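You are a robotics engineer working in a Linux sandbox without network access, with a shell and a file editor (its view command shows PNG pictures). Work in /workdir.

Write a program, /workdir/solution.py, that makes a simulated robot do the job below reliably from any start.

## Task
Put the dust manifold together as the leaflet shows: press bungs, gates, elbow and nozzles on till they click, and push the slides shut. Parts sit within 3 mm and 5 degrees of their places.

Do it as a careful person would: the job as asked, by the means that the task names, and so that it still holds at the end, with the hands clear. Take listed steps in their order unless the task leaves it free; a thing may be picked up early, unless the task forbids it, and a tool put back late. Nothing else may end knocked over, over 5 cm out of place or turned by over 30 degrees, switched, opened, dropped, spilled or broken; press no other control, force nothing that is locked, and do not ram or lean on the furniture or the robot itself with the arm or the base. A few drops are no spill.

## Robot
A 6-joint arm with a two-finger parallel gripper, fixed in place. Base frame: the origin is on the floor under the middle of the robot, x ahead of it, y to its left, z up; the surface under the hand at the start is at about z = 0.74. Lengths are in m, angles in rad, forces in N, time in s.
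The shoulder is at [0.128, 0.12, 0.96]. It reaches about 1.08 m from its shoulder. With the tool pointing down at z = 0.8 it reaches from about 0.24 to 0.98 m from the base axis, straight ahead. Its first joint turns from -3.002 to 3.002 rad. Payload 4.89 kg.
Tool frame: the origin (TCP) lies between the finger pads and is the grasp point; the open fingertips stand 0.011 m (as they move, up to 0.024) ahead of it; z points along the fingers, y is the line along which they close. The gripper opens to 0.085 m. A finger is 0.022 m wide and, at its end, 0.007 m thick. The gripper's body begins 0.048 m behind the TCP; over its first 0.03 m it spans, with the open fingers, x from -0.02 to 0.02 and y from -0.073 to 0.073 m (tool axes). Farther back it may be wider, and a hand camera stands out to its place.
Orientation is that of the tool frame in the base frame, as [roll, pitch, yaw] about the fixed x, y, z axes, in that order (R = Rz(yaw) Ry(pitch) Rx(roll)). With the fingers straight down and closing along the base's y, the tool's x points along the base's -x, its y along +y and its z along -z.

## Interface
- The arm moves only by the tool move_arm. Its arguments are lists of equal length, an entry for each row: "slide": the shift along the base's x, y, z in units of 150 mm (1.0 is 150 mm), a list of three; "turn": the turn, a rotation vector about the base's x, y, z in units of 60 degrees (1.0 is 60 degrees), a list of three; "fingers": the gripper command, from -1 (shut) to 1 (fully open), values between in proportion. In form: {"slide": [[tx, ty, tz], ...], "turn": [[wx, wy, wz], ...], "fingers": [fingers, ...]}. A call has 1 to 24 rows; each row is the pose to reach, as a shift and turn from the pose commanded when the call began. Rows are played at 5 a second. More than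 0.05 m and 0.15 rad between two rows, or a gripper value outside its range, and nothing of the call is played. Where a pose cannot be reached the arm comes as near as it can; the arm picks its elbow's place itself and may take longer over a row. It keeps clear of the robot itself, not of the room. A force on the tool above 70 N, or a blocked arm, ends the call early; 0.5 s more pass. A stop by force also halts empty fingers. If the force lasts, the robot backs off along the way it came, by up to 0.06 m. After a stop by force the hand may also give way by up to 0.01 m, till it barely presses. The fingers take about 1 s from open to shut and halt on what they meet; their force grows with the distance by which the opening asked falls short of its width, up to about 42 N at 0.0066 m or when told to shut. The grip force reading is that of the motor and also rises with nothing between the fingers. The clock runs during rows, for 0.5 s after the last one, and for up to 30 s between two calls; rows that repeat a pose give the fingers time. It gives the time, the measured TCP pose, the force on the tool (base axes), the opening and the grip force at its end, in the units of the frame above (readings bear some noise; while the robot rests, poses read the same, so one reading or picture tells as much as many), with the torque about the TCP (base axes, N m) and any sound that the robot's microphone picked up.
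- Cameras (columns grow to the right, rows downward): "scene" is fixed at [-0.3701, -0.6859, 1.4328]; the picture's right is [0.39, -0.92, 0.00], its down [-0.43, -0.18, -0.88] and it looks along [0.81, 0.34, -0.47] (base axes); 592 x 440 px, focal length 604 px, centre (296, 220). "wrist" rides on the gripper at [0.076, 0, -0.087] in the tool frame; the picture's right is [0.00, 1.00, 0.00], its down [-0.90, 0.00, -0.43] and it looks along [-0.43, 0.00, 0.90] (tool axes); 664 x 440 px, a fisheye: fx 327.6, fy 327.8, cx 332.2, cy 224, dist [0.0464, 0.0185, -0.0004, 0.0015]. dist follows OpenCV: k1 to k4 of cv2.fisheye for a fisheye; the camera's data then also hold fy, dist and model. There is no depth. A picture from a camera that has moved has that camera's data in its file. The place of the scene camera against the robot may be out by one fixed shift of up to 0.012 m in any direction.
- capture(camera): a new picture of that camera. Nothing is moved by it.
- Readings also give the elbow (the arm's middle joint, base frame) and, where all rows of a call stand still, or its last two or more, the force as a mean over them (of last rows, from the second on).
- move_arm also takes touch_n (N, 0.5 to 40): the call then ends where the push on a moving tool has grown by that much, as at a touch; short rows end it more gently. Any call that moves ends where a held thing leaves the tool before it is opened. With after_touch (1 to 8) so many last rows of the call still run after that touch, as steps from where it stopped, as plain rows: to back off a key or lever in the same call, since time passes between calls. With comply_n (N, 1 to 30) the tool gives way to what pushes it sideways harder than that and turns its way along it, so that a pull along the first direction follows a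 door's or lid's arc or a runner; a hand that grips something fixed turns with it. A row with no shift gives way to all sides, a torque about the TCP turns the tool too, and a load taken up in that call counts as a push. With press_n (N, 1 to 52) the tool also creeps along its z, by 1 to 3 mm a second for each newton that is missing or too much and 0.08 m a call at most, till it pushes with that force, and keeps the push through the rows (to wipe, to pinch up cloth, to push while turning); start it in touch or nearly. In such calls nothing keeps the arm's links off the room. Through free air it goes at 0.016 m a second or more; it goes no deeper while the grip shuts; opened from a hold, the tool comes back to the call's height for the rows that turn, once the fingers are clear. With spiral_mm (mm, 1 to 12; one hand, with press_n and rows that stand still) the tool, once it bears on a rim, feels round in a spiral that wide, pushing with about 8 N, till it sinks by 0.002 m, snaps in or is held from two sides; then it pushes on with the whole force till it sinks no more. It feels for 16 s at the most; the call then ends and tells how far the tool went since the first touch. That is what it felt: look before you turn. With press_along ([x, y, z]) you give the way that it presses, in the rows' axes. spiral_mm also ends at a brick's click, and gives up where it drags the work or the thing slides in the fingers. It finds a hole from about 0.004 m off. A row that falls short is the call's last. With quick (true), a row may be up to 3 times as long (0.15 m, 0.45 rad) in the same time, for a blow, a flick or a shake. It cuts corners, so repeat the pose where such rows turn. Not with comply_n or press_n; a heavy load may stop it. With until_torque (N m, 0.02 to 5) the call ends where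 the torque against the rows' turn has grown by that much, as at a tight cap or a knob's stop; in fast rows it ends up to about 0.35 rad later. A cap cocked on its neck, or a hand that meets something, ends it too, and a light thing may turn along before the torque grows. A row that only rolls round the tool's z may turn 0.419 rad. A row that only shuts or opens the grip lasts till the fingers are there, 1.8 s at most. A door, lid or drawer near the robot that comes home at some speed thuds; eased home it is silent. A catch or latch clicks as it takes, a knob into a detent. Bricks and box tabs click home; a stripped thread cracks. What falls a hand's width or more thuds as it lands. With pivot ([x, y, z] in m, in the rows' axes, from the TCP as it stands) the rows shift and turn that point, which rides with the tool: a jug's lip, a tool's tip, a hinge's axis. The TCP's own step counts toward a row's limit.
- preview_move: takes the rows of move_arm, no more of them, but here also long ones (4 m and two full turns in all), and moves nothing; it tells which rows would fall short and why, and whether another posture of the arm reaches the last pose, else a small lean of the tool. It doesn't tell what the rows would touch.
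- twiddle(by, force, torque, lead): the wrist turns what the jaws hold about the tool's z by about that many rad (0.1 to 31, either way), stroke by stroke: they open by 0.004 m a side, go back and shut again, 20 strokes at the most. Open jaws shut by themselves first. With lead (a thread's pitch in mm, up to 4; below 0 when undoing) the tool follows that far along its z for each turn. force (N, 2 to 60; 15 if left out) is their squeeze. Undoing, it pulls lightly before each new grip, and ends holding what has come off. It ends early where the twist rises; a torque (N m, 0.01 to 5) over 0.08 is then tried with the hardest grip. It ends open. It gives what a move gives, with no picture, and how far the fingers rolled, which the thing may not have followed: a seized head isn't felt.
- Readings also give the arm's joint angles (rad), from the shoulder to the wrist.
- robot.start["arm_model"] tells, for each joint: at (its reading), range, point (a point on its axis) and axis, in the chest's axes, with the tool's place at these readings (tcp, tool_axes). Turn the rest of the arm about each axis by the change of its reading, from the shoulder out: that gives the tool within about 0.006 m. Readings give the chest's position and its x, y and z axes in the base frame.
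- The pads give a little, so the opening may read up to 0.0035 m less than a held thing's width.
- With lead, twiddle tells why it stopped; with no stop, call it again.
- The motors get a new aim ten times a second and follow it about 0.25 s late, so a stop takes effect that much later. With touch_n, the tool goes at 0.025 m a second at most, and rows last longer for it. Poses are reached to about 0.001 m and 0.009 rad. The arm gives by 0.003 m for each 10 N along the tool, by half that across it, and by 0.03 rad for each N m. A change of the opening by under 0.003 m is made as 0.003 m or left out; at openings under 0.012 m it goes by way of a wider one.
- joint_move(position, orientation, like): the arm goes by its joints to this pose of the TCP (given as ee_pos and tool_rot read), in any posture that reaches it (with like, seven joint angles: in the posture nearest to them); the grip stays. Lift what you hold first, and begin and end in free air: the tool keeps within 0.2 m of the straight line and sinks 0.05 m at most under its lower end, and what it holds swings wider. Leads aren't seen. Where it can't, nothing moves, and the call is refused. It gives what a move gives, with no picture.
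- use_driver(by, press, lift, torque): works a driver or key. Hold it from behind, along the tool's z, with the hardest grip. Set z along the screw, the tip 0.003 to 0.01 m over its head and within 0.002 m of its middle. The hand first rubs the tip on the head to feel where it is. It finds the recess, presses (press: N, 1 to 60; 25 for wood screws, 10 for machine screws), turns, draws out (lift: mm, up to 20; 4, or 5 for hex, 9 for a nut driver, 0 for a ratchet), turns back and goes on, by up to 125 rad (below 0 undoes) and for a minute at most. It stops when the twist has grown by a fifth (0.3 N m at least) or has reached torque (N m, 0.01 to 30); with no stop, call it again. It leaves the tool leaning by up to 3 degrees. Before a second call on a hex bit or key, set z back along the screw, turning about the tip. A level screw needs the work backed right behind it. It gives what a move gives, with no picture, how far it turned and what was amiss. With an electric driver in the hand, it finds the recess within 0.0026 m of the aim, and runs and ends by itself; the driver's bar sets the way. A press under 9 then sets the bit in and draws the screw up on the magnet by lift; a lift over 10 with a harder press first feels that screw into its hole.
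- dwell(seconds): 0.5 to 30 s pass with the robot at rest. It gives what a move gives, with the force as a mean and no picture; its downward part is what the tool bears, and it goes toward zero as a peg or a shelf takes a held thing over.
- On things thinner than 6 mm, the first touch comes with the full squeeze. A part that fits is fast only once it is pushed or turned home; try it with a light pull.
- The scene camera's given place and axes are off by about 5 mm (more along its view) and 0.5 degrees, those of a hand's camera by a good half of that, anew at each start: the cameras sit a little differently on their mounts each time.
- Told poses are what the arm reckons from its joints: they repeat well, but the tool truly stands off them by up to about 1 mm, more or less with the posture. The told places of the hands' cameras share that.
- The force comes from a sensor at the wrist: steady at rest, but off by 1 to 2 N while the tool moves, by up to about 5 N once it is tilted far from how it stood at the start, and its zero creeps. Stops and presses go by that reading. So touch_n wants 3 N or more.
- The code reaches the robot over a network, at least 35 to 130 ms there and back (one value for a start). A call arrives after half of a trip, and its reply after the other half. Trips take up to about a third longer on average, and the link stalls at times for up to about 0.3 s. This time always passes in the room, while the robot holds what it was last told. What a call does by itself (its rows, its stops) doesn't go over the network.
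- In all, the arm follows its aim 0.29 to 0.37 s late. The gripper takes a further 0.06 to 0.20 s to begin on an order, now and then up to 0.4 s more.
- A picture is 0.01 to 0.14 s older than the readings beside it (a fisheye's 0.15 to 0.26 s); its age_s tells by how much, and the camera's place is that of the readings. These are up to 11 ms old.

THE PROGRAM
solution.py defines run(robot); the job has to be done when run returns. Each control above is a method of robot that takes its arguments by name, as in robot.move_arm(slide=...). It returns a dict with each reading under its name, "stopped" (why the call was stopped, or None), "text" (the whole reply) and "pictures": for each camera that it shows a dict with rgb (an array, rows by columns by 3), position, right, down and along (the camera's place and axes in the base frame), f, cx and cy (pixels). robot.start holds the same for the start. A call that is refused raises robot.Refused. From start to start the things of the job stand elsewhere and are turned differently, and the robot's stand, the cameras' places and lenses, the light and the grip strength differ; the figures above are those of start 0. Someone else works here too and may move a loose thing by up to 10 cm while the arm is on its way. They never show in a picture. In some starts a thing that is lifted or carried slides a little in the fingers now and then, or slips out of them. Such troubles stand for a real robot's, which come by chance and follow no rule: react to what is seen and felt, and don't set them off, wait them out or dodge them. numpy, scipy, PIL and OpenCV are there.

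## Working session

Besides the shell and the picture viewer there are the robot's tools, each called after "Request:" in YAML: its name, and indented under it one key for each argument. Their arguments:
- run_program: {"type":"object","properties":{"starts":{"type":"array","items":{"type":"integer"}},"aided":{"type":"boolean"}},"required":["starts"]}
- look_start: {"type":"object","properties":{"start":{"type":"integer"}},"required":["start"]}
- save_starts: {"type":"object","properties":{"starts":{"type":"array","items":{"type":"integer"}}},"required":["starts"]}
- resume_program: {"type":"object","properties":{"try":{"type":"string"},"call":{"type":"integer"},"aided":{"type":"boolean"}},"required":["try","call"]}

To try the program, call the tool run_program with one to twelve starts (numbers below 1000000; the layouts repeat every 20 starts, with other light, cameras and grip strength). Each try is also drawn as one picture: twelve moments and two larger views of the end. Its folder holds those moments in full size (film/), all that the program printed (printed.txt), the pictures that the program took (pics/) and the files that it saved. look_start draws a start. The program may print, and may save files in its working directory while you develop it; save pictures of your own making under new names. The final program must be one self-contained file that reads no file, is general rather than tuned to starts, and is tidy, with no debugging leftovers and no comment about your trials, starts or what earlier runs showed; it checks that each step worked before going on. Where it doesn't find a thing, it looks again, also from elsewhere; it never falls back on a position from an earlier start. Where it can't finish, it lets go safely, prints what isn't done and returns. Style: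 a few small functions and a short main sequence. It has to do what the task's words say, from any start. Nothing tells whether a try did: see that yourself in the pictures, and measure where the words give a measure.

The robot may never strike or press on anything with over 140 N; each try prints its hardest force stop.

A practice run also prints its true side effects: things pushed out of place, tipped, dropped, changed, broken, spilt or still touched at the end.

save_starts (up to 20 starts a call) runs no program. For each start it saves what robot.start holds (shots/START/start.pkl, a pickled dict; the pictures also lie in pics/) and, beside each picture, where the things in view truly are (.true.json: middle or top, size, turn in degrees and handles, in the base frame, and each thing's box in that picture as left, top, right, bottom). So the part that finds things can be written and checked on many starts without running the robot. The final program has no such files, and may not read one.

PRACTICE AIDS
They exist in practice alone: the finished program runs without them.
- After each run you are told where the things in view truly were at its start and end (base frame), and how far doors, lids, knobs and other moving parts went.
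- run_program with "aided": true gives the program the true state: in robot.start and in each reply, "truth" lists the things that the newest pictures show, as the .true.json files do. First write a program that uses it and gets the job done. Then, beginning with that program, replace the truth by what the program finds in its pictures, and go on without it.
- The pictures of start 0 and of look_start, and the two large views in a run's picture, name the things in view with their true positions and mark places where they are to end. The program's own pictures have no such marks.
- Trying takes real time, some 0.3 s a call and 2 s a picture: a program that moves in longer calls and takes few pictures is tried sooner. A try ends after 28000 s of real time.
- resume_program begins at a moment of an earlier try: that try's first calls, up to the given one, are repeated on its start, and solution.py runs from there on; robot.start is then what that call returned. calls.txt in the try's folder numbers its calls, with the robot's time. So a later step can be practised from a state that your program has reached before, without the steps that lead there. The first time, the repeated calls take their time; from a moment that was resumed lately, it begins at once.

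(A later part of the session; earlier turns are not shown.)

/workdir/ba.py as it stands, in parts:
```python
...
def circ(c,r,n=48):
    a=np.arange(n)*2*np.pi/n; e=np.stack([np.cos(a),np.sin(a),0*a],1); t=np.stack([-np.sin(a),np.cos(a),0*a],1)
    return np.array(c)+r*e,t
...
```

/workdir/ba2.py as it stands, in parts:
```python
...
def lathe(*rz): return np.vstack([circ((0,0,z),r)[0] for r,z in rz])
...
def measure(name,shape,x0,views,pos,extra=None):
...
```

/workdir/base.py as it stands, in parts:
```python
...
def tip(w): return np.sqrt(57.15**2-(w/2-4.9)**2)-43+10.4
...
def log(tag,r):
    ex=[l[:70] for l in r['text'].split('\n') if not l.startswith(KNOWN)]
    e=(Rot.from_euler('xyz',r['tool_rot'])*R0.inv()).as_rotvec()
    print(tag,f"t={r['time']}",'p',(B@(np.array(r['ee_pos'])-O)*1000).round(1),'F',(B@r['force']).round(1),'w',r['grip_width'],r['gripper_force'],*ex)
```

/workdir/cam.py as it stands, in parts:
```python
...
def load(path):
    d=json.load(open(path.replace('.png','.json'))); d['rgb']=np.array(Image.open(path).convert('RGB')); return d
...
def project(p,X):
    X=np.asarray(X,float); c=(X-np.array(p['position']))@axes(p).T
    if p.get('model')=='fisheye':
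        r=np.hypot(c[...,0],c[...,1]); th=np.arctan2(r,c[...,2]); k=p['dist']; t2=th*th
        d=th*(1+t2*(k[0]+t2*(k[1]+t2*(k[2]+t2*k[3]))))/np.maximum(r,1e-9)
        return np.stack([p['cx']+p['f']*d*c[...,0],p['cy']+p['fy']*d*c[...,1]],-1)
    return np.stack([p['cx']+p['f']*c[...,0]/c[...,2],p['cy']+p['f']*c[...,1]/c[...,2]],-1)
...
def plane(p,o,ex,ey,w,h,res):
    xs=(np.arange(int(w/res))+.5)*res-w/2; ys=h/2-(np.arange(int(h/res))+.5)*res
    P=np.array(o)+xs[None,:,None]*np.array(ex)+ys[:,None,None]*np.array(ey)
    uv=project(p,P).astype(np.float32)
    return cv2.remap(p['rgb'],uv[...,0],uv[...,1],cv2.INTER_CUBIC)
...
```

Request:
run_program:
  starts: [0]

```text
start 0: the program ran to its end; ended at 112 s after 69 calls; force stops 0; side effects: none; picture: runs/010_start0/film.png
truly, at the start (base frame, m): sealing ring middle [0.718, -0.159, 0.763], turned -135.0 degrees; sealing ring middle [0.659, -0.218, 0.763], turned -135.0 degrees; sealing ring middle [0.6, -0.277, 0.763], turned -135.0 degrees; sealing ring middle [0.54, -0.337, 0.763], turned -135.0 degrees; gate slide middle [0.975, -0.119, 0.768], turned -135.0 degrees; gate slide middle [0.9, -0.045, 0.768], turned -135.0 degrees; gate slide middle [0.826, 0.029, 0.768], turned -135.0 degrees; red gate middle [0.852, -0.124, 0.779], turned -135.0 degrees; red hose nozzle middle [0.569, -0.534, 0.789], turned -135.0 degrees; blue gate middle [0.788, -0.06, 0.779], turned -135.0 degrees; blue hose nozzle middle [0.513, -0.477, 0.789], turned -135.0 degrees; yellow gate middle [0.916, -0.188, 0.779], turned -135.0 degrees; yellow hose nozzle middle [0.456, -0.421, 0.789], turned -135.0 degrees; pipe elbow middle [0.493, -0.585, 0.797], turned 135.0 degrees; bung middle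 [0.424, -0.516, 0.772], turned -135.0 degrees; bung middle [0.371, -0.463, 0.772], turned -135.0 degrees
truly, at the end (base frame, m): sealing ring middle [0.663, -0.209, 0.771], turned -131.0 degrees; sealing ring middle [0.657, -0.22, 0.763], turned -134.0 degrees; sealing ring middle [0.6, -0.277, 0.763], turned -135.0 degrees; sealing ring middle [0.54, -0.337, 0.763], turned -135.0 degrees; gate slide middle [0.975, -0.119, 0.768], turned -135.0 degrees; gate slide middle [0.9, -0.045, 0.768], turned -135.0 degrees; gate slide middle [0.826, 0.029, 0.768], turned -135.0 degrees; red gate middle [0.852, -0.124, 0.779], turned -135.0 degrees; red hose nozzle middle [0.569, -0.534, 0.789], turned -135.0 degrees; blue gate middle [0.788, -0.06, 0.779], turned -135.0 degrees; blue hose nozzle middle [0.513, -0.477, 0.789], turned -135.0 degrees; yellow gate middle [0.916, -0.188, 0.779], turned -135.0 degrees; yellow hose nozzle middle [0.456, -0.421, 0.789], turned -135.0 degrees; pipe elbow middle [0.493, -0.585, 0.797], turned 135.0 degrees; bung middle [0.424, -0.516, 0.772], turned -135.0 degrees; bung middle [0.371, -0.463, 0.772], turned -135.0 degrees
outer 0.5 t=6.5 p [-126.1    0.4  780.1] F [-0.2 -0.4  0.5] w 0.0539 23.7
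outer 2 t=11.5 p [-126.1    0.2  781.3] F [-0.4 -0.1  0.3] w 0.0539 24.2
outer 3.5 t=16.4 p [-126.2    0.2  783.3] F [ 0.  -0.4 -0.1] w 0.0539 24.4
outer 5 t=21.4 p [-126.     0.4  784.4] F [-0.1 -0.  -0.2] w 0.0539 24.0
outer 6 t=26.3 p [-126.4    0.2  785.2] F [-0.3  0.3 -0.4] w 0.0539 24.1
outer 7 t=31.2 p [-126.1    0.4  788.7] F [ 0.4 -1.3  4.5] w 0.0486 0.3
outer 8 t=36.6 p [-126.4    0.1  788.6] F [-1.  -0.1  2.1] w 0.0486 0.3
wall 7.5 t=44.3 p [-103.8   -0.1  791.8] F [-0.6 -0.   0.1] w 0.0059 0.1
    t=46.9 p [-103.8   -0.1  791.8] F [-0.3 -0.1 -0.1] w 0.0059 0.1
wall 6.5 t=51.9 p [-103.9   -0.1  791.5] F [-0.3 -0.   2.4] w 0.0059 0.0
    t=54.5 p [-103.9   -0.1  791.5] F [-0.1  0.1  2.4] w 0.0059 0.2
wall 5.5 t=59.4 p [-103.9    0.2  792.5] F [ 1.1 -0.9  6. ] w 0.0007 15.4
    t=62.1 p [-104.1    0.4  792.5] F [ 0.6 -0.4  5.8] w 0.0007 15.5
wall 5 t=67.6 p [-104.     0.2  789.2] F [-0.1 -0.1 -0.3] w 0.0084 29.1
    t=70.2 p [-104.     0.2  789.2] F [-0.1 -0.2  0. ] w 0.0084 28.7
top 20 t=76.5 p [-22.1   0.3 799.2] F [-0.5 -0.1  0.9] w 0.0 30.1 stopped in row 1: the held thing left the tool; the commanded pose is 
top 22 t=80.0 p [-21.1   0.1 799.2] F [-1.4  0.   1.1] w 0.0 29.6 stopped in row 3: the force on the tool changed by as much as was aske
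top 24 t=83.7 p [-18.9   0.1 799.2] F [-3.5  0.8  1. ] w 0.0 30.1 stopped in row 3: the force on the tool changed by as much as was aske
top 26 t=87.5 p [-17.6   0.1 799.6] F [-1.1  0.1  0.8] w 0.0 29.7 stopped in row 4: the force on the tool changed by as much as was aske
top 28 t=91.1 p [-17.3   0.1 799.7] F [-1.3  0.1  1.3] w 0.0 29.9 stopped in row 3: the force on the tool changed by as much as was aske
top 30 t=94.3 p [-14.8   0.3 799.6] F [ 0.1  0.1 -0.3] w 0.0 30.0 stopped in row 1: the force on the tool changed by as much as was aske
top 32 t=99.0 p [-10.   -0.  791.5] F [-0.4  0.5  0.1] w 0.0 30.1 stopped in row 8: the force on the tool changed by as much as was aske
top 34 t=103.7 p [ -8.1   0.1 791.3] F [-0.4  0.2  0.3] w 0.0 29.7 stopped in row 9: the force on the tool changed by as much as was aske
top 36 t=109.5 p [ -6.3   0.1 785.9] F [-0.1  0.4  0.3] w 0.0 30.3 stopped in row 14: the force on the tool changed by as much as was ask
```

```bash
cd /workdir; cat > ba3.py <<'E'
from ba2 import *
def elbow(x):
    r,h,rt,Rb,l0,l1,z0=x[:7]
    def ringat(a,rad):
        c=np.array([0,-Rb*(1-np.cos(a)),z0+Rb*np.sin(a)]); e1=np.array([1.,0,0]); e2=np.array([0,np.cos(a),np.sin(a)])
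        t=np.arange(48)*2*np.pi/48; return c+rad*(np.cos(t)[:,None]*e1+np.sin(t)[:,None]*e2)
    an=np.linspace(0,np.pi/2,7)
    e=ringat(np.pi/2,r)+[0,Rb,0]
    return [lathe((r,0),(r,h)),np.vstack([e-[0,l0,0],e-[0,l1,0]])]+[np.vstack([ringat(a,rt),ringat(b,rt)]) for a,b in zip(an,an[1:])]
rows=[measure('elbow',elbow,[24.5,25,23,25,25,40,25],[21,20,18,22],(335,150))]
rows.append(measure('spigot',lambda x:[lathe((x[0],50),(x[0],x[1]-1.5),(x[0]-1.5,x[1]))],[20,72,17.3],[9,10,7,1],(-42,96),lambda x,i:[circ((0,0,x[1]),x[2])]))
rows.append(measure('ring',lambda x:[lathe((x[0],0),(x[0],x[1]))],[27,8,21],[9,12,7],(-42,0),lambda x,i:[circ((0,0,x[1]),x[2])]))
Image.fromarray(np.vstack(rows)).save('v/a.png')
p=allp[13]; im=plane(p,O+(-245*U+(-20.5-28)*V+(760.9+20)*Z)/1000,U,Z,.07,.05,.0001).astype(float).sum(2)
col=im[:,250:450].mean(1); g=np.abs(np.gradient(col)); print([(round(45-i/10,1),round(g[i],1)) for i in range(1,499) if g[i]>g[i-1] and g[i]>=g[i+1] and g[i]>1.5])
row=im[235:265].mean(0); g=np.abs(np.gradient(row)); print([(round(i/10-35,1),round(g[i],1)) for i in range(1,699) if g[i]>g[i-1] and g[i]>=g[i+1] and g[i]>3])
def edges(pic,a,b):
    s=np.linspace(0,1,600); P=O+((np.array(a)+(np.array(b)-np.array(a))*s[:,None])@B)/1000; uv=project(pic,P).astype(np.float32)
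    v=cv2.remap(pic['f32'],uv[None,:,0],uv[None,:,1],cv2.INTER_CUBIC)[0]; g=np.linalg.norm(v[8:]-v[:-8],axis=1)
    print([(np.array(a)+(np.array(b)-np.array(a))*s[i+4]).round(1).tolist() for i in range(8,len(g)-8) if g[i]==g[i-8:i+9].max() and g[i]>.5*g.max()])
edges(allp[0],(40,160,810.5),(40,200,810.5)); edges(allp[10],(-84,45,810.5),(-84,80,810.5)); edges(allp[10],(-185,140,810.5),(-150,140,810.5)); edges(allp[11],(185,140,810.5),(150,140,810.5))
edges(allp[15],(-420,-50,760.5),(-365,-50,760.5)); edges(allp[19],(420,0,760.5),(365,0,760.5)); edges(allp[15],(-300,-130,760.5),(-300,-90,760.5)); edges(allp[20],(290,170,760.5),(290,230,760.5))
E
python3 ba3.py
```

```text
elbow [24.3 25.3 22.  23.8 24.7 39.6 25.9  0.1 -0.7  1.9]
spigot [19.9 72.  17.3  0.  -0.4  1.5]
ring [26.7  7.3 20.3  0.  -0.8  2.1]
[(42.5, np.float64(3.6)), (41.5, np.float64(32.6)), (41.0, np.float64(14.8)), (40.6, np.float64(1.8)), (39.9, np.float64(8.8)), (39.4, np.float64(20.4)), (39.0, np.float64(18.5)), (38.4, np.float64(7.2)), (23.3, np.float64(5.0)), (22.8, np.float64(7.2)), (22.3, np.float64(5.1)), (20.0, np.float64(2.0)), (19.5, np.float64(3.7)), (16.6, np.float64(20.5)), (15.5, np.float64(10.9)), (2.0, np.float64(1.6)), (1.4, np.float64(3.2)), (0.4, np.float64(19.4)), (-0.2, np.float64(18.5)), (-1.2, np.float64(2.8))]
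[(-28.0, np.float64(15.1)), (-27.5, np.float64(12.4)), (-22.9, np.float64(3.2)), (-22.3, np.float64(8.7)), (21.7, np.float64(4.7)), (22.1, np.float64(8.4)), (22.6, np.float64(8.0)), (23.1, np.float64(5.1)), (27.7, np.float64(24.6)), (28.2, np.float64(23.5)), (29.1, np.float64(4.2))]
[[40.0, 177.2, 810.5], [40.0, 181.6, 810.5]]
[[-84.0, 62.0, 810.5]]
[[-167.7, 140.0, 810.5]]
[[183.3, 140.0, 810.5], [181.8, 140.0, 810.5], [179.9, 140.0, 810.5], [179.2, 140.0, 810.5], [166.7, 140.0, 810.5]]
[[-389.5, -50.0, 760.5]]
[[389.3, 0.0, 760.5]]
[[-300.0, -109.9, 760.5]]
[[290.0, 208.7, 760.5]]
```

View /workdir/v/a.png

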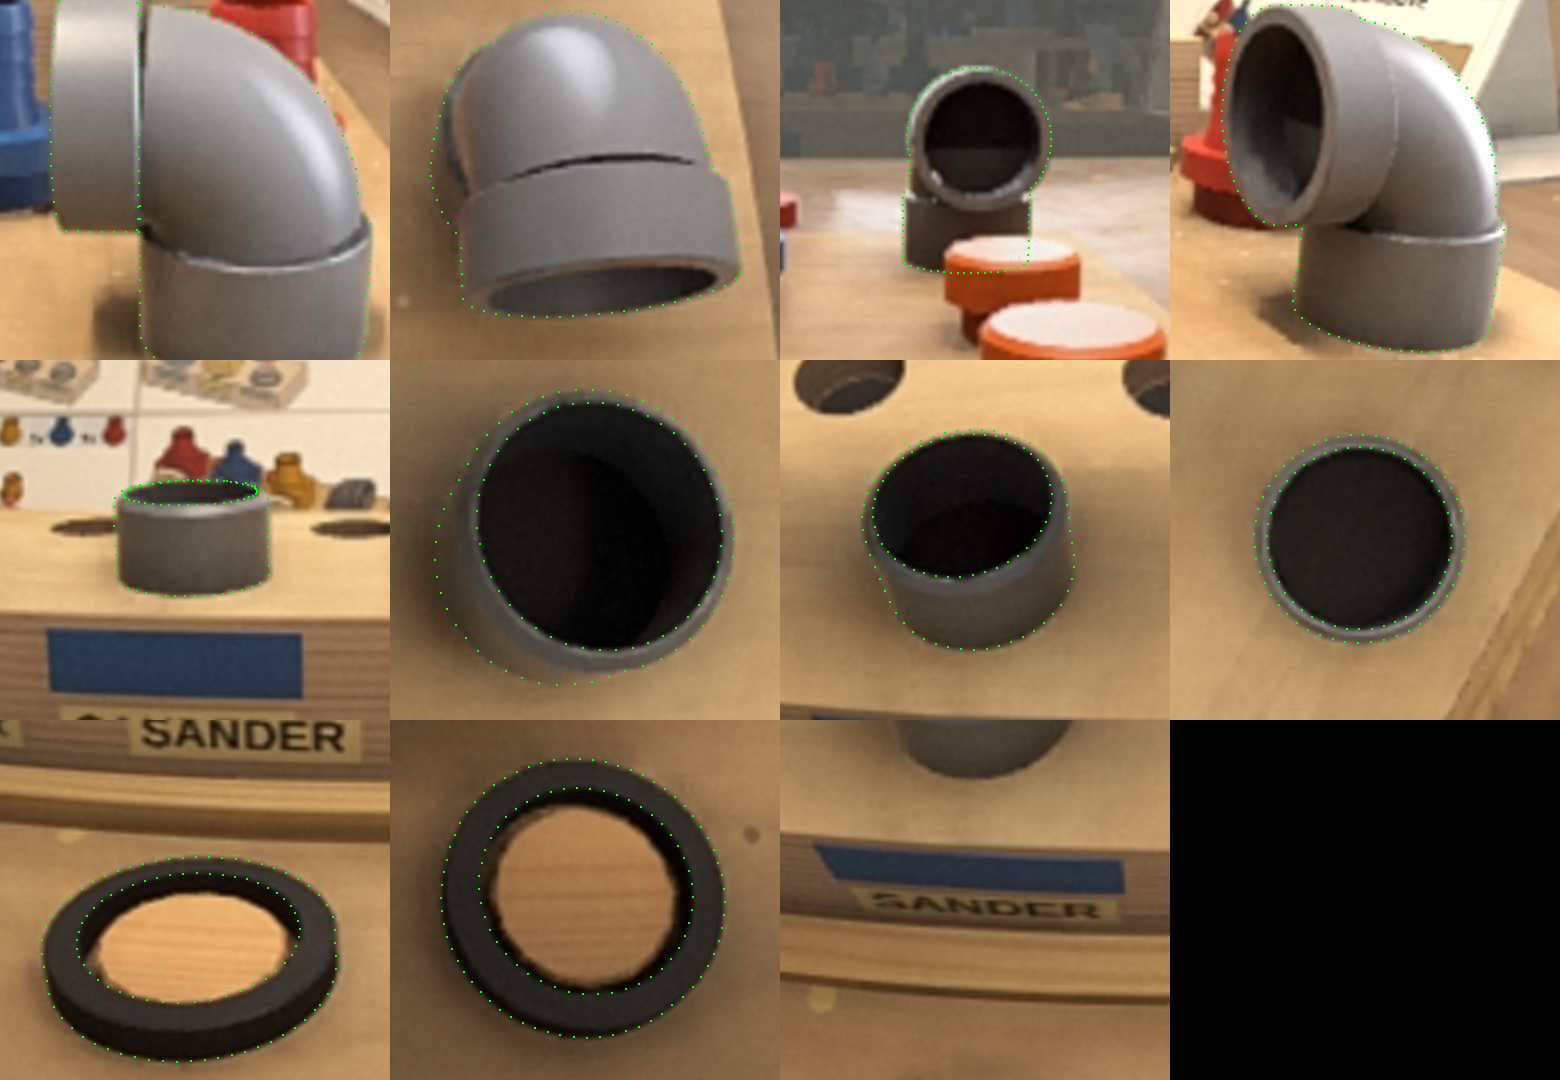

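```bash
cd /workdir
cat > vision.py <<'E'
"""Assembles the dust manifold: bungs, rings, gates, elbow, slides and nozzles.

Lengths are in mm and poses are 4x4 matrices in the base frame.  A part's frame has its
origin under its middle, z up, x along the row of spigots and y away from the labels.
"""
from dataclasses import dataclass, field

import cv2
import numpy as np
from scipy.spatial.transform import Rotation


# ------------------------------------------------------------------ poses

def shift(x=0.0, y=0.0, z=0.0):
    pose = np.eye(4)
    pose[:3, 3] = x, y, z
    return pose


def twist(step):
    """The pose for a shift step[:3] and a rotation vector step[3:]."""
    pose = shift(*step[:3])
    pose[:3, :3] = Rotation.from_rotvec(step[3:]).as_matrix()
    return pose


def untwist(pose):
    return np.r_[pose[:3, 3], Rotation.from_matrix(pose[:3, :3]).as_rotvec()]


def spin(degrees):
    return twist([0, 0, 0, 0, 0, np.radians(degrees)])


def heading(pose):
    return np.degrees(np.arctan2(pose[1, 0], pose[0, 0]))


def apply(pose, points):
    return np.asarray(points) @ pose[:3, :3].T + pose[:3, 3]


def unit(vectors):
    return vectors / np.maximum(np.linalg.norm(vectors, axis=-1, keepdims=True), 1e-9)


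inv = np.linalg.inv


# ------------------------------------------------------------------ shapes

def circle(radius, x=0.0, y=0.0, z=0.0):
    angle = np.linspace(0, 2 * np.pi, 48, endpoint=False)
    return np.c_[x + radius * np.cos(angle), y + radius * np.sin(angle), np.full(48, z)]


def lathe(*profile):
    return np.vstack([circle(radius, z=z) for radius, z in profile])


def block(xs, ys, zs):
    return np.array([(x, y, z) for x in xs for y in ys for z in zs], float)


def bend(degrees, radius, ahead=0.0):
    """A section of the elbow's pipe, so far round its bend."""
    turn = shift(24, 0, 26) @ twist([0, 0, 0, 0, np.radians(degrees), 0]) @ shift(-24, 0, ahead)
    return apply(turn, circle(radius))
E
cat > findm.py <<'E'
from cam import *
import time
def darkness(p,z,xs,ys):
    P=np.stack(np.broadcast_arrays(xs[None,:],ys[:,None],z),-1)/1000
    uv=project(p,P).astype(np.float32); front=((P-np.array(p['position']))@np.array(p['along']))>.05
    L=np.log(cv2.GaussianBlur(p['rgb'].astype(np.float32).mean(2),(0,0),.8)+8)
    im=cv2.remap(L,uv[...,0],uv[...,1],cv2.INTER_LINEAR,borderMode=cv2.BORDER_REPLICATE)
    return im,front
def spot(im,r0,r1,res):
    g=np.arange(-10,11)*res; d=np.hypot(g[:,None],g[None,:]); inner=(d<=r0).astype(np.float32); inner/=inner.sum()
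    c=cv2.filter2D(im,-1,inner); a=np.arange(8)*np.pi/4; sm=cv2.GaussianBlur(im,(0,0),1)
    ring=np.array([np.roll(sm,(int(round(r1/res*np.sin(t))),int(round(r1/res*np.cos(t)))),(0,1)) for t in a])
    return np.clip(np.sort(ring,0)[1]-c,0,.7)
def findm(p):
    res=3.;xs=np.arange(-200,1200,res);ys=np.arange(-1000,1000,res)
    im,f=darkness(p,831,xs,ys); S=spot(im,12,26,res)*f; im,f=darkness(p,809,xs,ys); H=spot(im,9,21,res)*f
    best=(0,)
    for yaw in np.arange(0,360,2):
        c,s=np.cos(np.radians(yaw)),np.sin(np.radians(yaw)); t=0
        for M,x,y in [(S,-126,0),(S,-42,0),(S,42,0),(S,126,0),(H,-84,57),(H,0,57)]:
            t=t+np.roll(M,(-int(round((s*x+c*y)/res)),-int(round((c*x-s*y)/res))),(0,1))
        i,j=np.unravel_index(t.argmax(),t.shape)
        if t[i,j]>best[0]: best=(t[i,j]/1,xs[j],ys[i],yaw)
    return best
for s in range(20):
    t=json.load(open(f'shots/{s}/pics/000_scene.true.json'))['things']
    c=np.mean([r['centre'] for r in t if r['name']=='sealing ring'],0)*1000+96*V; out=[]
    for cam in ('scene','wrist'):
        t0=time.time(); b=findm(load(f'shots/{s}/pics/000_{cam}.png')); out.append(f'{cam} {b[0]/4.2:.2f} err {np.hypot(b[1]-c[0],b[2]-c[1]):.0f} yaw {b[3]}')
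    print(s,*out,round(time.time()-t0,1))
E
python3 findm.py
```

```text
0 scene 0.99 err 6 yaw 224 wrist 0.83 err 3 yaw 222 0.5
1 scene 0.58 err 47 yaw 224 wrist 1.00 err 3 yaw 222 0.7
2 scene 0.96 err 3 yaw 224 wrist 0.50 err 218 yaw 134 0.7
3 scene 0.97 err 7 yaw 224 wrist 0.64 err 7 yaw 224 0.5
4 scene 0.70 err 6 yaw 226 wrist 0.48 err 94 yaw 20 0.5
5 scene 0.71 err 37 yaw 224 wrist 0.83 err 9 yaw 224 0.6
6 scene 0.98 err 17 yaw 224 wrist 0.94 err 4 yaw 226 0.5
7 scene 0.74 err 13 yaw 226 wrist 0.83 err 7 yaw 224 0.5
8 scene 0.90 err 24 yaw 224 wrist 0.83 err 7 yaw 222 0.5
9 scene 0.90 err 9 yaw 224 wrist 1.00 err 5 yaw 222 0.5
10 scene 0.97 err 15 yaw 224 wrist 0.99 err 2 yaw 224 0.6
11 scene 0.48 err 221 yaw 228 wrist 0.47 err 218 yaw 62 0.6
12 scene 0.79 err 6 yaw 224 wrist 1.00 err 4 yaw 222 0.6
13 scene 0.98 err 32 yaw 226 wrist 1.00 err 8 yaw 224 0.6
14 scene 0.70 err 32 yaw 44 wrist 0.64 err 4 yaw 224 0.6
15 scene 0.70 err 292 yaw 228 wrist 0.40 err 102 yaw 192 0.6
16 scene 0.96 err 4 yaw 224 wrist 0.62 err 6 yaw 224 0.5
17 scene 1.00 err 10 yaw 224 wrist 0.83 err 3 yaw 222 0.6
18 scene 0.67 err 295 yaw 228 wrist 0.82 err 10 yaw 224 0.6
19 scene 0.59 err 22 yaw 224 wrist 0.76 err 3 yaw 228 0.6
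```

```bash
cd /workdir; cat >> vision.py <<'E'


@dataclass(eq=False)
class Shape:
    name: str
    colour: str
    solids: list                                # convex pieces that make up its outline
    bores: list = field(default_factory=list)   # rims that are darker inside than outside
    period: float = 0                           # degrees after which it repeats; 0 if round

    @property
    def middle(self):
        points = np.vstack(self.solids + self.bores)
        return (points.min(0) + points.max(0)) / 2


def nozzle_shape(colour, radius):
    return Shape(f"{colour} nozzle", colour,
                 [lathe((19.5, 0), (19.5, 13)), lathe((24.8, 13), (24.8, 22.7)),
                  lathe((radius + 0.6, 23), (radius + 0.2, 53), (radius - 0.8, 58.7))])


def gate_shape(colour):
    return Shape(f"{colour} gate", colour, [block((-27.75, 27.75), (-27.75, 27.75), (0.2, 39.7))],
                 [circle(20.4, z=39.8)], 90)


SPIGOT_XS = (-126, -42, 42, 126)
HOLES = ((-84, 57), (0, 57))
COLOURS = ("red", "blue", "yellow")
MANIFOLD_HEIGHT, SPIGOT_HEIGHT, RING_HEIGHT, GATE_HEIGHT = 50, 22, 8, 40

MANIFOLD = Shape("manifold", "black", [], [circle(17.3, x, 0, SPIGOT_HEIGHT) for x in SPIGOT_XS]
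                 + [circle(14.45, x, y) for x, y in HOLES], 360)
BUNG = Shape("bung", "orange", [lathe((13.8, 0), (13.8, 12)),
                                lathe((18.8, 12), (18.8, 24.3), (17.3, 25.9))])
RING = Shape("ring", "black", [lathe((26.8, 0.4), (26.8, 7.6))])
GATES = [gate_shape(colour) for colour in COLOURS]
NOZZLES = [nozzle_shape(colour, radius) for colour, radius in zip(COLOURS, (15.5, 12.3, 18.0))]
SLIDE = Shape("slide", "pale", [block((-21.6, 21.6), (-13.7, -0.3), (0.3, 17.6)),
                                block((-21.75, 21.75), (0, 60.8), (0.1, 4.6))], period=360)
ELBOW = Shape("elbow", "grey", [lathe((24.3, 0), (24.3, 25.6)),
                                np.vstack([bend(90, 24.3, 0.7), bend(90, 24.3, 15.7)])]
              + [np.vstack([bend(a, 22), bend(a + 15, 22)]) for a in range(0, 90, 15)], period=360)


def outline(shape, eye, spacing=2.5):
    """Points and tangents, in the shape's frame, along its outline as seen from eye."""
    if not shape.solids:
        return np.zeros((0, 3)), np.zeros((0, 3))
    along = unit(shape.middle - eye)
    right = unit(np.cross(along, [0.8, 0.6, 0.01]))
    across = np.array([right, np.cross(along, right)]).T * np.linalg.norm(shape.middle - eye)

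    def flat(points):
        return (points - eye) @ across / ((points - eye) @ along)[:, None]

    hulls = [solid[cv2.convexHull(np.float32(flat(solid)), returnPoints=False)[:, 0]]
             for solid in shape.solids]
    corners = [flat(hull) for hull in hulls]
    sides = [np.roll(corner, -1, 0) - corner for corner in corners]
    points, tangents = [], []
    for i, hull in enumerate(hulls):
        way = np.r_[0, np.linalg.norm(sides[i], axis=1).cumsum()]
        place = np.interp(np.arange(spacing / 2, way[-1], spacing), way, np.arange(len(way)))
        edge = (np.roll(hull, -1, 0) - hull)[place.astype(int)]
        spot = hull[place.astype(int)] + edge * (place % 1)[:, None]
        seen, free = flat(spot), np.ones(len(spot), bool)
        for j in set(range(len(hulls))) - {i}:
            normal = unit(sides[j][:, ::-1] * [1, -1])
            outside = (seen @ normal.T - (corners[j] * normal).sum(1)).max(1)
            free &= outside > (0.2 if j < i else -0.2)
        points.append(spot[free])
        tangents.append(unit(edge[free]))
    return np.vstack(points), np.vstack(tangents)


# ------------------------------------------------------------------ pictures

def fingertip(opening):
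    """How far the fingertips stand ahead of the TCP."""
    return np.sqrt(57.15 ** 2 - (opening / 2 - 4.9) ** 2) - 32.4


def sample(image, pixels):
    pixels = np.float32(pixels)
    flat = pixels.reshape(len(pixels), -1, 2)
    values = cv2.remap(image, flat[..., 0], flat[..., 1], cv2.INTER_LINEAR,
                       borderMode=cv2.BORDER_REPLICATE)
    return values.reshape(pixels.shape[:-1] + image.shape[2:])


# Each colour's log(red / green) and log(blue / green), less those of the kit's wood.
TINTS = {"red": (0.95, 0.3), "blue": (-0.75, 0.8), "yellow": (0.1, -0.95), "orange": (0.55, -0.3),
         "grey": (-0.22, 0.36), "pale": (-0.13, 0.12)}


class View:
    """A picture with its camera's model, and the tool's pose when it was taken."""

    def __init__(self, picture, tool=None, opening=None, mount=np.eye(4), wood=None):
        self.rgb = cv2.GaussianBlur(np.float32(picture["rgb"]), (0, 0), 0.6)
        self.brightness = np.log(self.rgb.mean(2) + 8)
        smooth = np.log(cv2.GaussianBlur(self.rgb, (0, 0), 0.7) + 6)
        self.chroma = smooth[..., [0, 2]] - smooth[..., [1]]
        self.told = shift(*np.multiply(picture["position"], 1000))
        axes = np.array([picture["right"], picture["down"], picture["along"]]).T
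        self.told[:3, :3] = Rotation.from_matrix(axes).as_matrix()
        self.camera = self.told @ mount
        self.focal = np.array([picture["f"], picture.get("fy", picture["f"])])
        self.centre = np.array([picture["cx"], picture["cy"]])
        self.fisheye = picture.get("dist") if picture.get("model") == "fisheye" else None
        self.tool, self.wood, self.maps = tool, wood, {}
        self.clear = np.zeros(self.brightness.shape, np.float32)
        self.clear[4:-4, 4:-4] = 1
        if tool is not None:
            self.mask_gripper(opening)

    def mask_gripper(self, opening):
        half, tip = opening / 2, fingertip(opening)
        for side in (np.array([1, 1, 1]), np.array([1, -1, 1])):
            for piece in (block((-12, 12), (half - 0.7, half + 9), (tip - 40, tip + 1)),
                          block((-10, 10), (half + 7, half + 18), (tip - 40, tip - 7)),
                          block((-20, 20), (half - 0.7, half + 22), (tip - 50, tip - 37)),
                          block((-20, 20), (half + 15, half + 42), (-55, tip - 36)),
                          block((-22, 22), (0, half + 22), (-65, -48))):
                pixels = self.project(apply(self.tool, piece * side))
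                cv2.fillConvexPoly(self.clear, cv2.convexHull(np.int32(pixels.round())), 0)
        self.clear = cv2.erode(self.clear, np.ones((3, 3)))

    def distort(self, angle):
        return angle * (1 + sum(k * angle ** (2 * i + 2) for i, k in enumerate(self.fisheye)))

    def project(self, points):
        local = apply(inv(self.camera), points)
        if self.fisheye is None:
            return self.centre + self.focal * local[..., :2] / np.maximum(local[..., 2:], 1e-3)
        angle = np.arctan2(np.linalg.norm(local[..., :2], axis=-1), local[..., 2])
        return self.centre + self.focal * unit(local[..., :2]) * self.distort(angle)[..., None]

    def on_level(self, pixel, z):
        """The point at height z that the wrist camera sees at a pixel."""
        offset = (pixel - self.centre) / self.focal
        angles = np.linspace(0, 1.5, 600)
        angle = np.interp(np.linalg.norm(offset), self.distort(angles), angles)
        ray = self.camera[:3, :3] @ np.r_[unit(offset) * np.sin(angle), np.cos(angle)]
        return self.camera[:3, 3] + ray * (z - self.camera[2, 3]) / min(ray[2], -0.05)

    def trace(self, pose, points, tangents):
        """Pixels and outward normals of a shape's edge points."""
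        pixels = self.project(apply(pose, points))
        along = unit(self.project(apply(pose, points + 0.1 * tangents)) - pixels)
        return pixels, along[:, ::-1] * [1, -1]

    def likeness(self, colour):
        """For each pixel, from 0 to 1, how well it goes with a part of that colour."""
        if colour not in self.maps:
            if colour == "black":
                around = cv2.morphologyEx(self.brightness, cv2.MORPH_CLOSE, np.ones((75, 75)))
                like = (around - self.brightness - 0.4) / 0.4
            else:
                tint = np.array(TINTS[colour])
                own = self.chroma - self.wood
                share = own @ tint / (tint @ tint)
                stray = np.abs(own @ (tint[::-1] * [1, -1])) / (tint @ tint)
                like = (np.minimum(share, 3.2 - share) - stray - 0.15) / 0.45
            self.maps[colour] = np.float32(np.clip(like, 0, 1))
        return self.maps[colour]


# ------------------------------------------------------------------ fitting shapes to pictures

def edge_offsets(view, pixels, normals, reach, colour):
    """How far along each normal the edge lies; nan where there is none.

    The edge leads out of the colour, or from dark to bright if no colour is given."""
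    steps = np.arange(-reach - 2.5, reach + 2.51, 0.25)
    line = pixels[:, None] + steps[:, None] * normals[:, None]
    rgb = sum(sample(view.rgb, line + k * normals[:, None, ::-1] * [1, -1]) for k in (-1, 0, 1)) / 3
    slope = np.linalg.norm(rgb[:, 11:-7] - rgb[:, 7:-11], axis=2)
    before, peak, after = slope[:, :-2], slope[:, 1:-1], slope[:, 2:]
    inside = sample(view.likeness(colour) if colour else -2 * view.brightness, line)
    agrees = np.clip(inside[:, 2:-18] - inside[:, 18:-2], -1, 1)
    steps = steps[10:-10]
    score = np.sqrt(peak) * (agrees + 0.1) * np.exp(-0.5 * (steps / reach) ** 2)
    score *= (peak >= before) & (peak > after) & (peak > 2.5)
    rows, best = np.arange(len(pixels)), score.argmax(1)
    before, peak, after = before[rows, best], peak[rows, best], after[rows, best]
    offsets = steps[best] + 0.125 * (before - after) / np.minimum(before - 2 * peak + after, -1e-6)
    return np.where(score[rows, best] > 0, offsets, np.nan)


def match(shape, pose, view, reach):
    """A function that gives the misses, in pixels, between a posed shape and the edges found.

    Also gives how many of the shape's edge points are in view."""
    groups = [(*outline(shape, apply(inv(pose), view.camera[:3, 3])), shape.colour)]
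    groups += [(rim, unit(np.roll(rim, 1, 0) - np.roll(rim, -1, 0)), None) for rim in shape.bores]
    rows, in_view = [np.zeros((0, 7))], 0
    for points, tangents, colour in groups:
        if not len(points):
            continue
        pixels, normals = view.trace(pose, points, tangents)
        offsets = edge_offsets(view, pixels, normals, reach, colour)
        clear = sample(view.clear, pixels) > 0.99
        found = np.c_[points, pixels + offsets[:, None] * normals, normals]
        rows.append(found[clear & np.isfinite(offsets)])
        in_view += clear.sum()
    points, edges, normals = np.split(np.vstack(rows), [3, 5], axis=1)
    return lambda at: ((view.project(apply(at, points)) - edges) * normals).sum(1), in_view


def solve(misses, spread, start, scale):
    """Robust least squares; each unknown is expected within its spread of zero."""
    free = np.flatnonzero(spread)
    spread, x = np.asarray(spread, float), start.copy()
    for _ in range(4):
        miss = misses(x)
        slopes = np.array([(misses(x + 1e-3 * spread * (np.arange(len(x)) == i)) - miss) / 1e-3
                           for i in free])
        weighted = slopes / (1 + (miss / scale) ** 2)
        strain = x[free] / spread[free]
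        pull = 1 / (1 + (strain / 2) ** 2)
        x[free] -= spread[free] * np.linalg.solve(weighted @ slopes.T + np.diag(pull),
                                                  weighted @ miss + pull * strain)
    return x


def fit(shape, pose, view, spread, reaches=(5, 3, 2, 1.5)):
    """Moves a shape onto its edges.  Gives the pose and the share of edge points that fit."""
    spread = np.array(spread, float) * [1, 1, 1, 1, 1, shape.period > 0]
    there, back, step = pose @ shift(*shape.middle), shift(*-shape.middle), np.zeros(6)
    for reach in reaches:
        misses, in_view = match(shape, there @ twist(step) @ back, view, reach)
        step = solve(lambda x: misses(there @ twist(x) @ back), spread, step, reach / 3)
    pose = there @ twist(step) @ back
    return pose, (np.abs(misses(pose)) < 1).sum() / max(in_view, 40)


STANDING = (10, 10, 0, 0, 0, 0.2)      # spreads for a thing on a known level
HELD = (3, 3, 0.6, 0.02, 0.02, 0.05)   # and for one in the fingers


def contrast(shape, pose, view, shifts):
    """How well the shape's outline parts its colour from the rest, for each shift in pixels."""
    pixels, normals = view.trace(pose, *outline(shape, apply(inv(pose), view.camera[:3, 3]), 5))
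    like, line = view.likeness(shape.colour), pixels + shifts[:, None]
    clear = sample(view.clear, line)
    step = sample(like, line - 3 * normals) - sample(like, line + 3 * normals)
    return (step * clear).sum(1) / np.maximum(clear.sum(1), 0.8 * len(pixels))


def line_up(shape, poses, view, reach=14):
    """The best of some rough poses, moved sideways to where it covers its colour."""
    shifts = np.mgrid[-reach:reach + 1:2, -reach:reach + 1:2].reshape(2, -1).T
    scores = np.array([contrast(shape, pose, view, shifts) for pose in poses])
    best, where = np.unravel_index(scores.argmax(), scores.shape)
    middle = apply(poses[best], shape.middle)
    moved = view.on_level(view.project(middle) + shifts[where], middle[2])
    return shift(*moved - middle) @ poses[best], scores.max()


def spots(shape, view):
    """The pixels round which most of the shape's colour lies."""
    size = view.focal[0] * 18 / (view.camera[2, 3] - TABLE - 40)
    blur = cv2.GaussianBlur(view.likeness(shape.colour) * view.clear, (0, 0), size)
    rows, columns = np.nonzero((blur == cv2.dilate(blur, np.ones((15, 15)))) & (blur > 0.15))
    return np.c_[columns, rows][np.argsort(-blur[rows, columns])]


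TABLE = 740


def detect(shape, view, level, yaw, wanted):
    """Poses of the shape standing on a level, best first, at those places that are wanted."""
    found = []
    for pixel in spots(shape, view):
        place = view.on_level(pixel, level + shape.middle[2])
        if not wanted(place):
            continue
        turns = np.arange(-shape.period / 2, shape.period / 2, 10) if shape.period else [0]
        poses = [shift(*place) @ spin(yaw + turn) @ shift(*-shape.middle) for turn in turns]
        pose, score = line_up(shape, poses, view)
        if score > 0.3:
            pose, share = fit(shape, pose, view, STANDING)
            found.append((share, contrast(shape, pose, view, np.zeros((1, 2)))[0], pose))
    return sorted(found, key=lambda entry: -entry[0])


def dark_spots(view, xs, ys, z, radius):
    """A map of the level z that is high where a dark opening of that radius lies."""
    cell = xs[1] - xs[0]
    pixels = view.project(np.stack(np.broadcast_arrays(xs, ys[:, None], z), -1))
    level = cv2.GaussianBlur(sample(view.brightness, pixels), (0, 0), 1)
    around = [np.roll(level, np.int32(np.round(step[:2] / cell)), (0, 1))
              for step in circle(1.5 * radius)[::6]]
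    inside = cv2.GaussianBlur(level, (0, 0), 0.3 * radius / cell)
    return np.clip(np.sort(around, 0)[1] - inside, 0, 0.7) / 0.7 * sample(view.clear, pixels)


def guess_manifold(view, top):
    """A score up to 1 and a rough pose for the manifold's pattern of spigots and holes."""
    xs, ys = np.arange(-300, 1200, 3.0), np.arange(-1050, 1050, 3.0)
    spigots = dark_spots(view, xs, ys, top + SPIGOT_HEIGHT, 17.3)
    holes = dark_spots(view, xs, ys, top, 14.5)
    pattern = [(spigots, (x, 0, 0)) for x in SPIGOT_XS] + [(holes, (*at, 0)) for at in HOLES]
    best = (-1, None)
    for yaw in range(0, 360, 2):
        score = sum(np.roll(image, -np.int32(np.round(apply(spin(yaw), at)[1::-1] / 3)), (0, 1))
                    for image, at in pattern) / len(pattern)
        row, column = np.unravel_index(score.argmax(), score.shape)
        if score[row, column] > best[0]:
            best = (score[row, column], shift(xs[column], ys[row], top) @ spin(yaw))
    return best


def calibrate(views, manifold):
    """The wrist camera's offset on its mount and the manifold's pose, from turned views.

    The manifold's height is taken as given."""
    spread, x = [4, 4, 4, 0.01, 0.01, 0.01, 10, 10, 0, 0, 0, 0.1], np.zeros(12)

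    def place(step):
        for view in views:
            view.camera = view.told @ twist(step[:6])
        return manifold @ twist(step[6:])

    def all_misses(step):
        pose = place(step)
        return np.concatenate([misses(pose) for misses in matches])

    place(x)
    seen = [fit(MANIFOLD, manifold, view, (10, 10, 5, 0, 0, 0.1), (14, 9, 5, 3, 2))[0]
            for view in views]
    for reach in (3, 2, 1.5):
        matches = [match(MANIFOLD, pose, view, reach)[0] for pose, view in zip(seen, views)]
        x = solve(all_misses, spread, solve(all_misses, spread, x, 3 * reach - 4), 0.6)
        seen = [place(x)] * len(views)
    return twist(x[:6]), place(x), np.mean(np.abs(all_misses(x)) < 1)
E
cat > motion.py <<'E'


# ------------------------------------------------------------------ the arm

def hand_at(pose):
    """The tool pointing down at a frame's origin, fingers along its x, camera on its -y side."""
    return pose @ np.array([[0, -1, 0, 0], [-1, 0, 0, 0], [0, 0, -1, 0], [0, 0, 0, 1.0]])


class Arm:
    """Moves to absolute poses, keeping track of the pose last commanded."""

    def __init__(self, robot):
        self.robot = robot
        self.read(robot.start)
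        self.aim, self.asked = self.pose, self.opening
        self.mount, self.wood = np.eye(4), None

    def read(self, reply):
        self.pose = shift(*np.multiply(reply["ee_pos"], 1000))
        self.pose[:3, :3] = Rotation.from_euler("xyz", reply["tool_rot"]).as_matrix()
        self.opening = reply["grip_width"] * 1000
        self.force = np.array(reply.get("mean force", reply["force"]))
        self.heard = str(reply.get("heard", ""))
        self.stopped = reply["stopped"]

    def play(self, poses, **options):
        """One call of move_arm; tells whether it ran to its end."""
        start = self.aim
        turns = [Rotation.from_matrix(pose[:3, :3] @ start[:3, :3].T).as_rotvec() for pose in poses]
        reply = self.robot.move_arm(
            slide=[((pose - start)[:3, 3] / 150).tolist() for pose in poses],
            turn=[(turn / np.radians(60)).tolist() for turn in turns],
            fingers=[float(np.clip(self.asked / 42.5 - 1, -1, 1))] * len(poses), **options)
        self.read(reply)
        self.aim = poses[-1]
        if "row's line" in reply["text"]:
            way = unit((poses[-1] - start)[:3, 3])
            self.aim = shift(*way * (way @ (self.pose - poses[-1])[:3, 3])) @ poses[-1]
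        elif self.stopped or (np.linalg.norm(self.force) < 5 and gap(self.pose, self.aim) > 4):
            self.aim = self.pose
        return not self.stopped

    def move(self, goal, opening=None, step=35, rest=0, **options):
        """Goes straight to a pose, by step mm a row; tells whether nothing stopped it."""
        self.asked = self.asked if opening is None else opening
        start = self.aim
        way = (goal - start)[:3, 3]
        turn = Rotation.from_matrix(goal[:3, :3] @ start[:3, :3].T).as_rotvec()
        count = int(max(np.linalg.norm(way) / step, np.linalg.norm(turn) / 0.13)) + 1
        poses = []
        for share in np.arange(1, count + 1) / count:
            pose = twist(np.r_[0, 0, 0, turn * share]) @ start
            pose[:3, 3] = start[:3, 3] + way * share
            poses.append(pose)
        poses += [goal] * rest
        return all(self.play(poses[i:i + 24], **options) for i in range(0, len(poses), 24))

    def fingers(self, opening):
        return self.move(self.aim, opening, rest=2)

    def travel(self, goal, height, opening=None):
        """Goes up to a height of the TCP, across, and down to the goal."""
        height = max(height, goal[2, 3])
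        if self.aim[2, 3] < height - 1 and not self.move(at_height(self.aim, height), step=20):
            return False
        if height > goal[2, 3] + 1 and not self.move(at_height(goal, height), opening):
            return False
        return self.move(goal, opening, rest=1)

    def look(self):
        picture = self.robot.capture(camera="wrist")["pictures"]["wrist"]
        return View(picture, self.pose, self.opening, self.mount, self.wood)


def gap(pose, other):
    return np.linalg.norm((pose - other)[:3, 3])


def at_height(pose, z):
    return shift(z=z - pose[2, 3]) @ pose


def looking_at(pose, distance, ahead=0.17):
    """The tool's pose whose camera sees a frame's origin from so far above, clear of the fingers."""
    return hand_at(pose @ shift(0, 76 - ahead * distance, distance - 87))


# ------------------------------------------------------------------ finding the manifold

def scan_poses(hint):
    """High poses, tilted outward, from which to search the table; those facing the hint first."""
    bearings = sorted(range(-75, 50, 25), key=lambda b: abs(b - np.degrees(np.arctan2(*hint[1::-1, 3]))))
    return [hand_at(spin(bearing) @ shift(reach, 0, TABLE + 360) @ spin(-90) @ twist([0, 0, 0, tilt, 0, 0]))
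            for reach, tilt in ((560, 0.35), (450, 0)) for bearing in bearings]


def find_manifold(arm):
    """The manifold's rough pose, confirmed from straight above it; None if it is nowhere."""
    top = TABLE + 19 + MANIFOLD_HEIGHT
    pictures = arm.robot.start["pictures"]
    guess = max(guess_manifold(View(pictures["scene"]), top),
                guess_manifold(View(pictures["wrist"], arm.pose, arm.opening), top),
                key=lambda entry: entry[0])
    for pose in [None] + scan_poses(guess[1]):
        if pose is not None:
            arm.travel(pose, pose[2, 3], 85)
            guess = guess_manifold(arm.look(), top)
        if guess[0] > (0.8 if pose is None else 0.6):
            above = looking_at(guess[1], 340)
            arm.travel(above, max(above[2, 3], arm.aim[2, 3]), 85)
            view = arm.look()
            manifold, share = fit(MANIFOLD, guess_manifold(view, top)[1], view,
                                  (10, 10, 10, 0, 0, 0.1), (9, 6, 4, 3, 2))
            if share > 0.7:
                return manifold
    return None


def measure_manifold(arm, manifold):
    """Feels the manifold's height, and calibrates the wrist camera on its spigots and holes."""
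    views = []
    for yaw in (80, -80, 0):
        arm.move(looking_at(manifold @ shift(0, 20) @ spin(yaw), 230), 85, rest=2)
        views.append(arm.look())
    bare = hand_at(manifold @ shift(84, 55, fingertip(20)))
    arm.travel(shift(z=16) @ bare, manifold[2, 3] + 70, 20)
    if not arm.move(shift(z=-14) @ bare, step=2, touch_n=4):
        manifold = at_height(manifold, arm.pose[2, 3] - fingertip(arm.opening))
    arm.move(shift(z=60) @ bare)
    arm.mount, manifold, share = calibrate(views, manifold)
    wood = apply(manifold, [(x, y, 0) for x in range(-150, 151, 10) for y in (30, 78)])
    arm.wood = np.median(sample(views[-1].chroma, views[-1].project(wood)), 0)
    return manifold, share
E
cat > t_survey.py <<'E'

import pickle
def run(robot):
    arm=Arm(robot); m=find_manifold(arm); z0=m[2,3]
    m,share=measure_manifold(arm,m)
    print('z0',z0.round(1),'m',m[:3,3].round(1),heading(m).round(2),'share',share.round(2),'mount',untwist(arm.mount)[:3].round(1),np.degrees(untwist(arm.mount)[3:]).round(2),'wood',arm.wood)
    out=[]
    for x,y,d in [(-270,-50,330),(0,-50,330),(270,-50,330),(290,-70,210),(290,30,210),(0,-96,190),(-290,-110,190),(-290,10,190)]:
        arm.travel(looking_at(m@shift(x,y,-50),d),900,85)
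        out.append((robot.capture(camera='wrist')['pictures']['wrist'],arm.pose,arm.opening))
    pickle.dump((m,arm.mount,arm.wood,out),open('survey.pkl','wb'))
E
cat vision.py motion.py t_survey.py > solution.py
cat > t1.py <<'E'
exec(open('vision.py').read()+open('motion.py').read())
import cam,glob,time
fs=sorted(glob.glob('runs/004_start0/pics/*wrist.png'))[1:]
vs=[View(cam.load(fs[i])) for i in (3,1,0)]
t=time.time(); g=guess_manifold(vs[2],809); print(g[0],g[1][:3,3],time.time()-t)
m,s=fit(MANIFOLD,g[1],vs[2],(10, 10, 10, 0, 0, 0.1), (9, 6, 4, 3, 2)); print(m[:3,3],heading(m),s)
t=time.time(); mt,m,s=calibrate(vs,at_height(m,809.3)); print(untwist(mt),m[:3,3],heading(m),s,time.time()-t)
v=View(cam.load(fs[19]),mount=mt,wood=np.array([.22,-.4]))
for sh in (BUNG,NOZZLES[2],NOZZLES[1],GATES[2]):
    t=time.time(); print(sh.name,[(a.round(2),b.round(2),p[:3,3].round(1)) for a,b,p in detect(sh,v,759.3,-135,lambda p:True)],time.time()-t)
print(cam.O if hasattr(cam,'O') else np.array([629.3,-247.8,0])+96*cam.V)
E
python3 t1.py
```

```text
1.0 [ 693. -318.  809.] 1.0874245166778564
[ 696.8601213  -316.57687365  811.77745679] -134.99859087592924 1.0
[ 9.19218709e-01 -2.55086979e+00  1.67202009e+00 -3.51555810e-03
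 -1.91908976e-04 -7.09333447e-04] [ 696.81400957 -315.32449753  809.3       ] -134.9753309686015 0.994579945799458 0.7921996116638184
bung [(np.float64(1.0), np.float32(1.0), array([ 423.7, -516.2,  759.3])), (np.float64(0.9), np.float32(0.98), array([ 370.9, -463.3,  759.3])), (np.float64(0.65), np.float32(0.44), array([ 607.4, -559.3,  759.3]))] 0.17513561248779297
yellow nozzle [(np.float64(0.95), np.float32(0.9), array([ 455.7, -420.7,  759.3]))] 0.1075289249420166
blue nozzle [(np.float64(0.91), np.float32(0.76), array([ 512.3, -477.5,  759.3]))] 0.10588860511779785
yellow gate [] 0.07504391670227051
[ 697.18225099 -315.68225099    0.        ]
```

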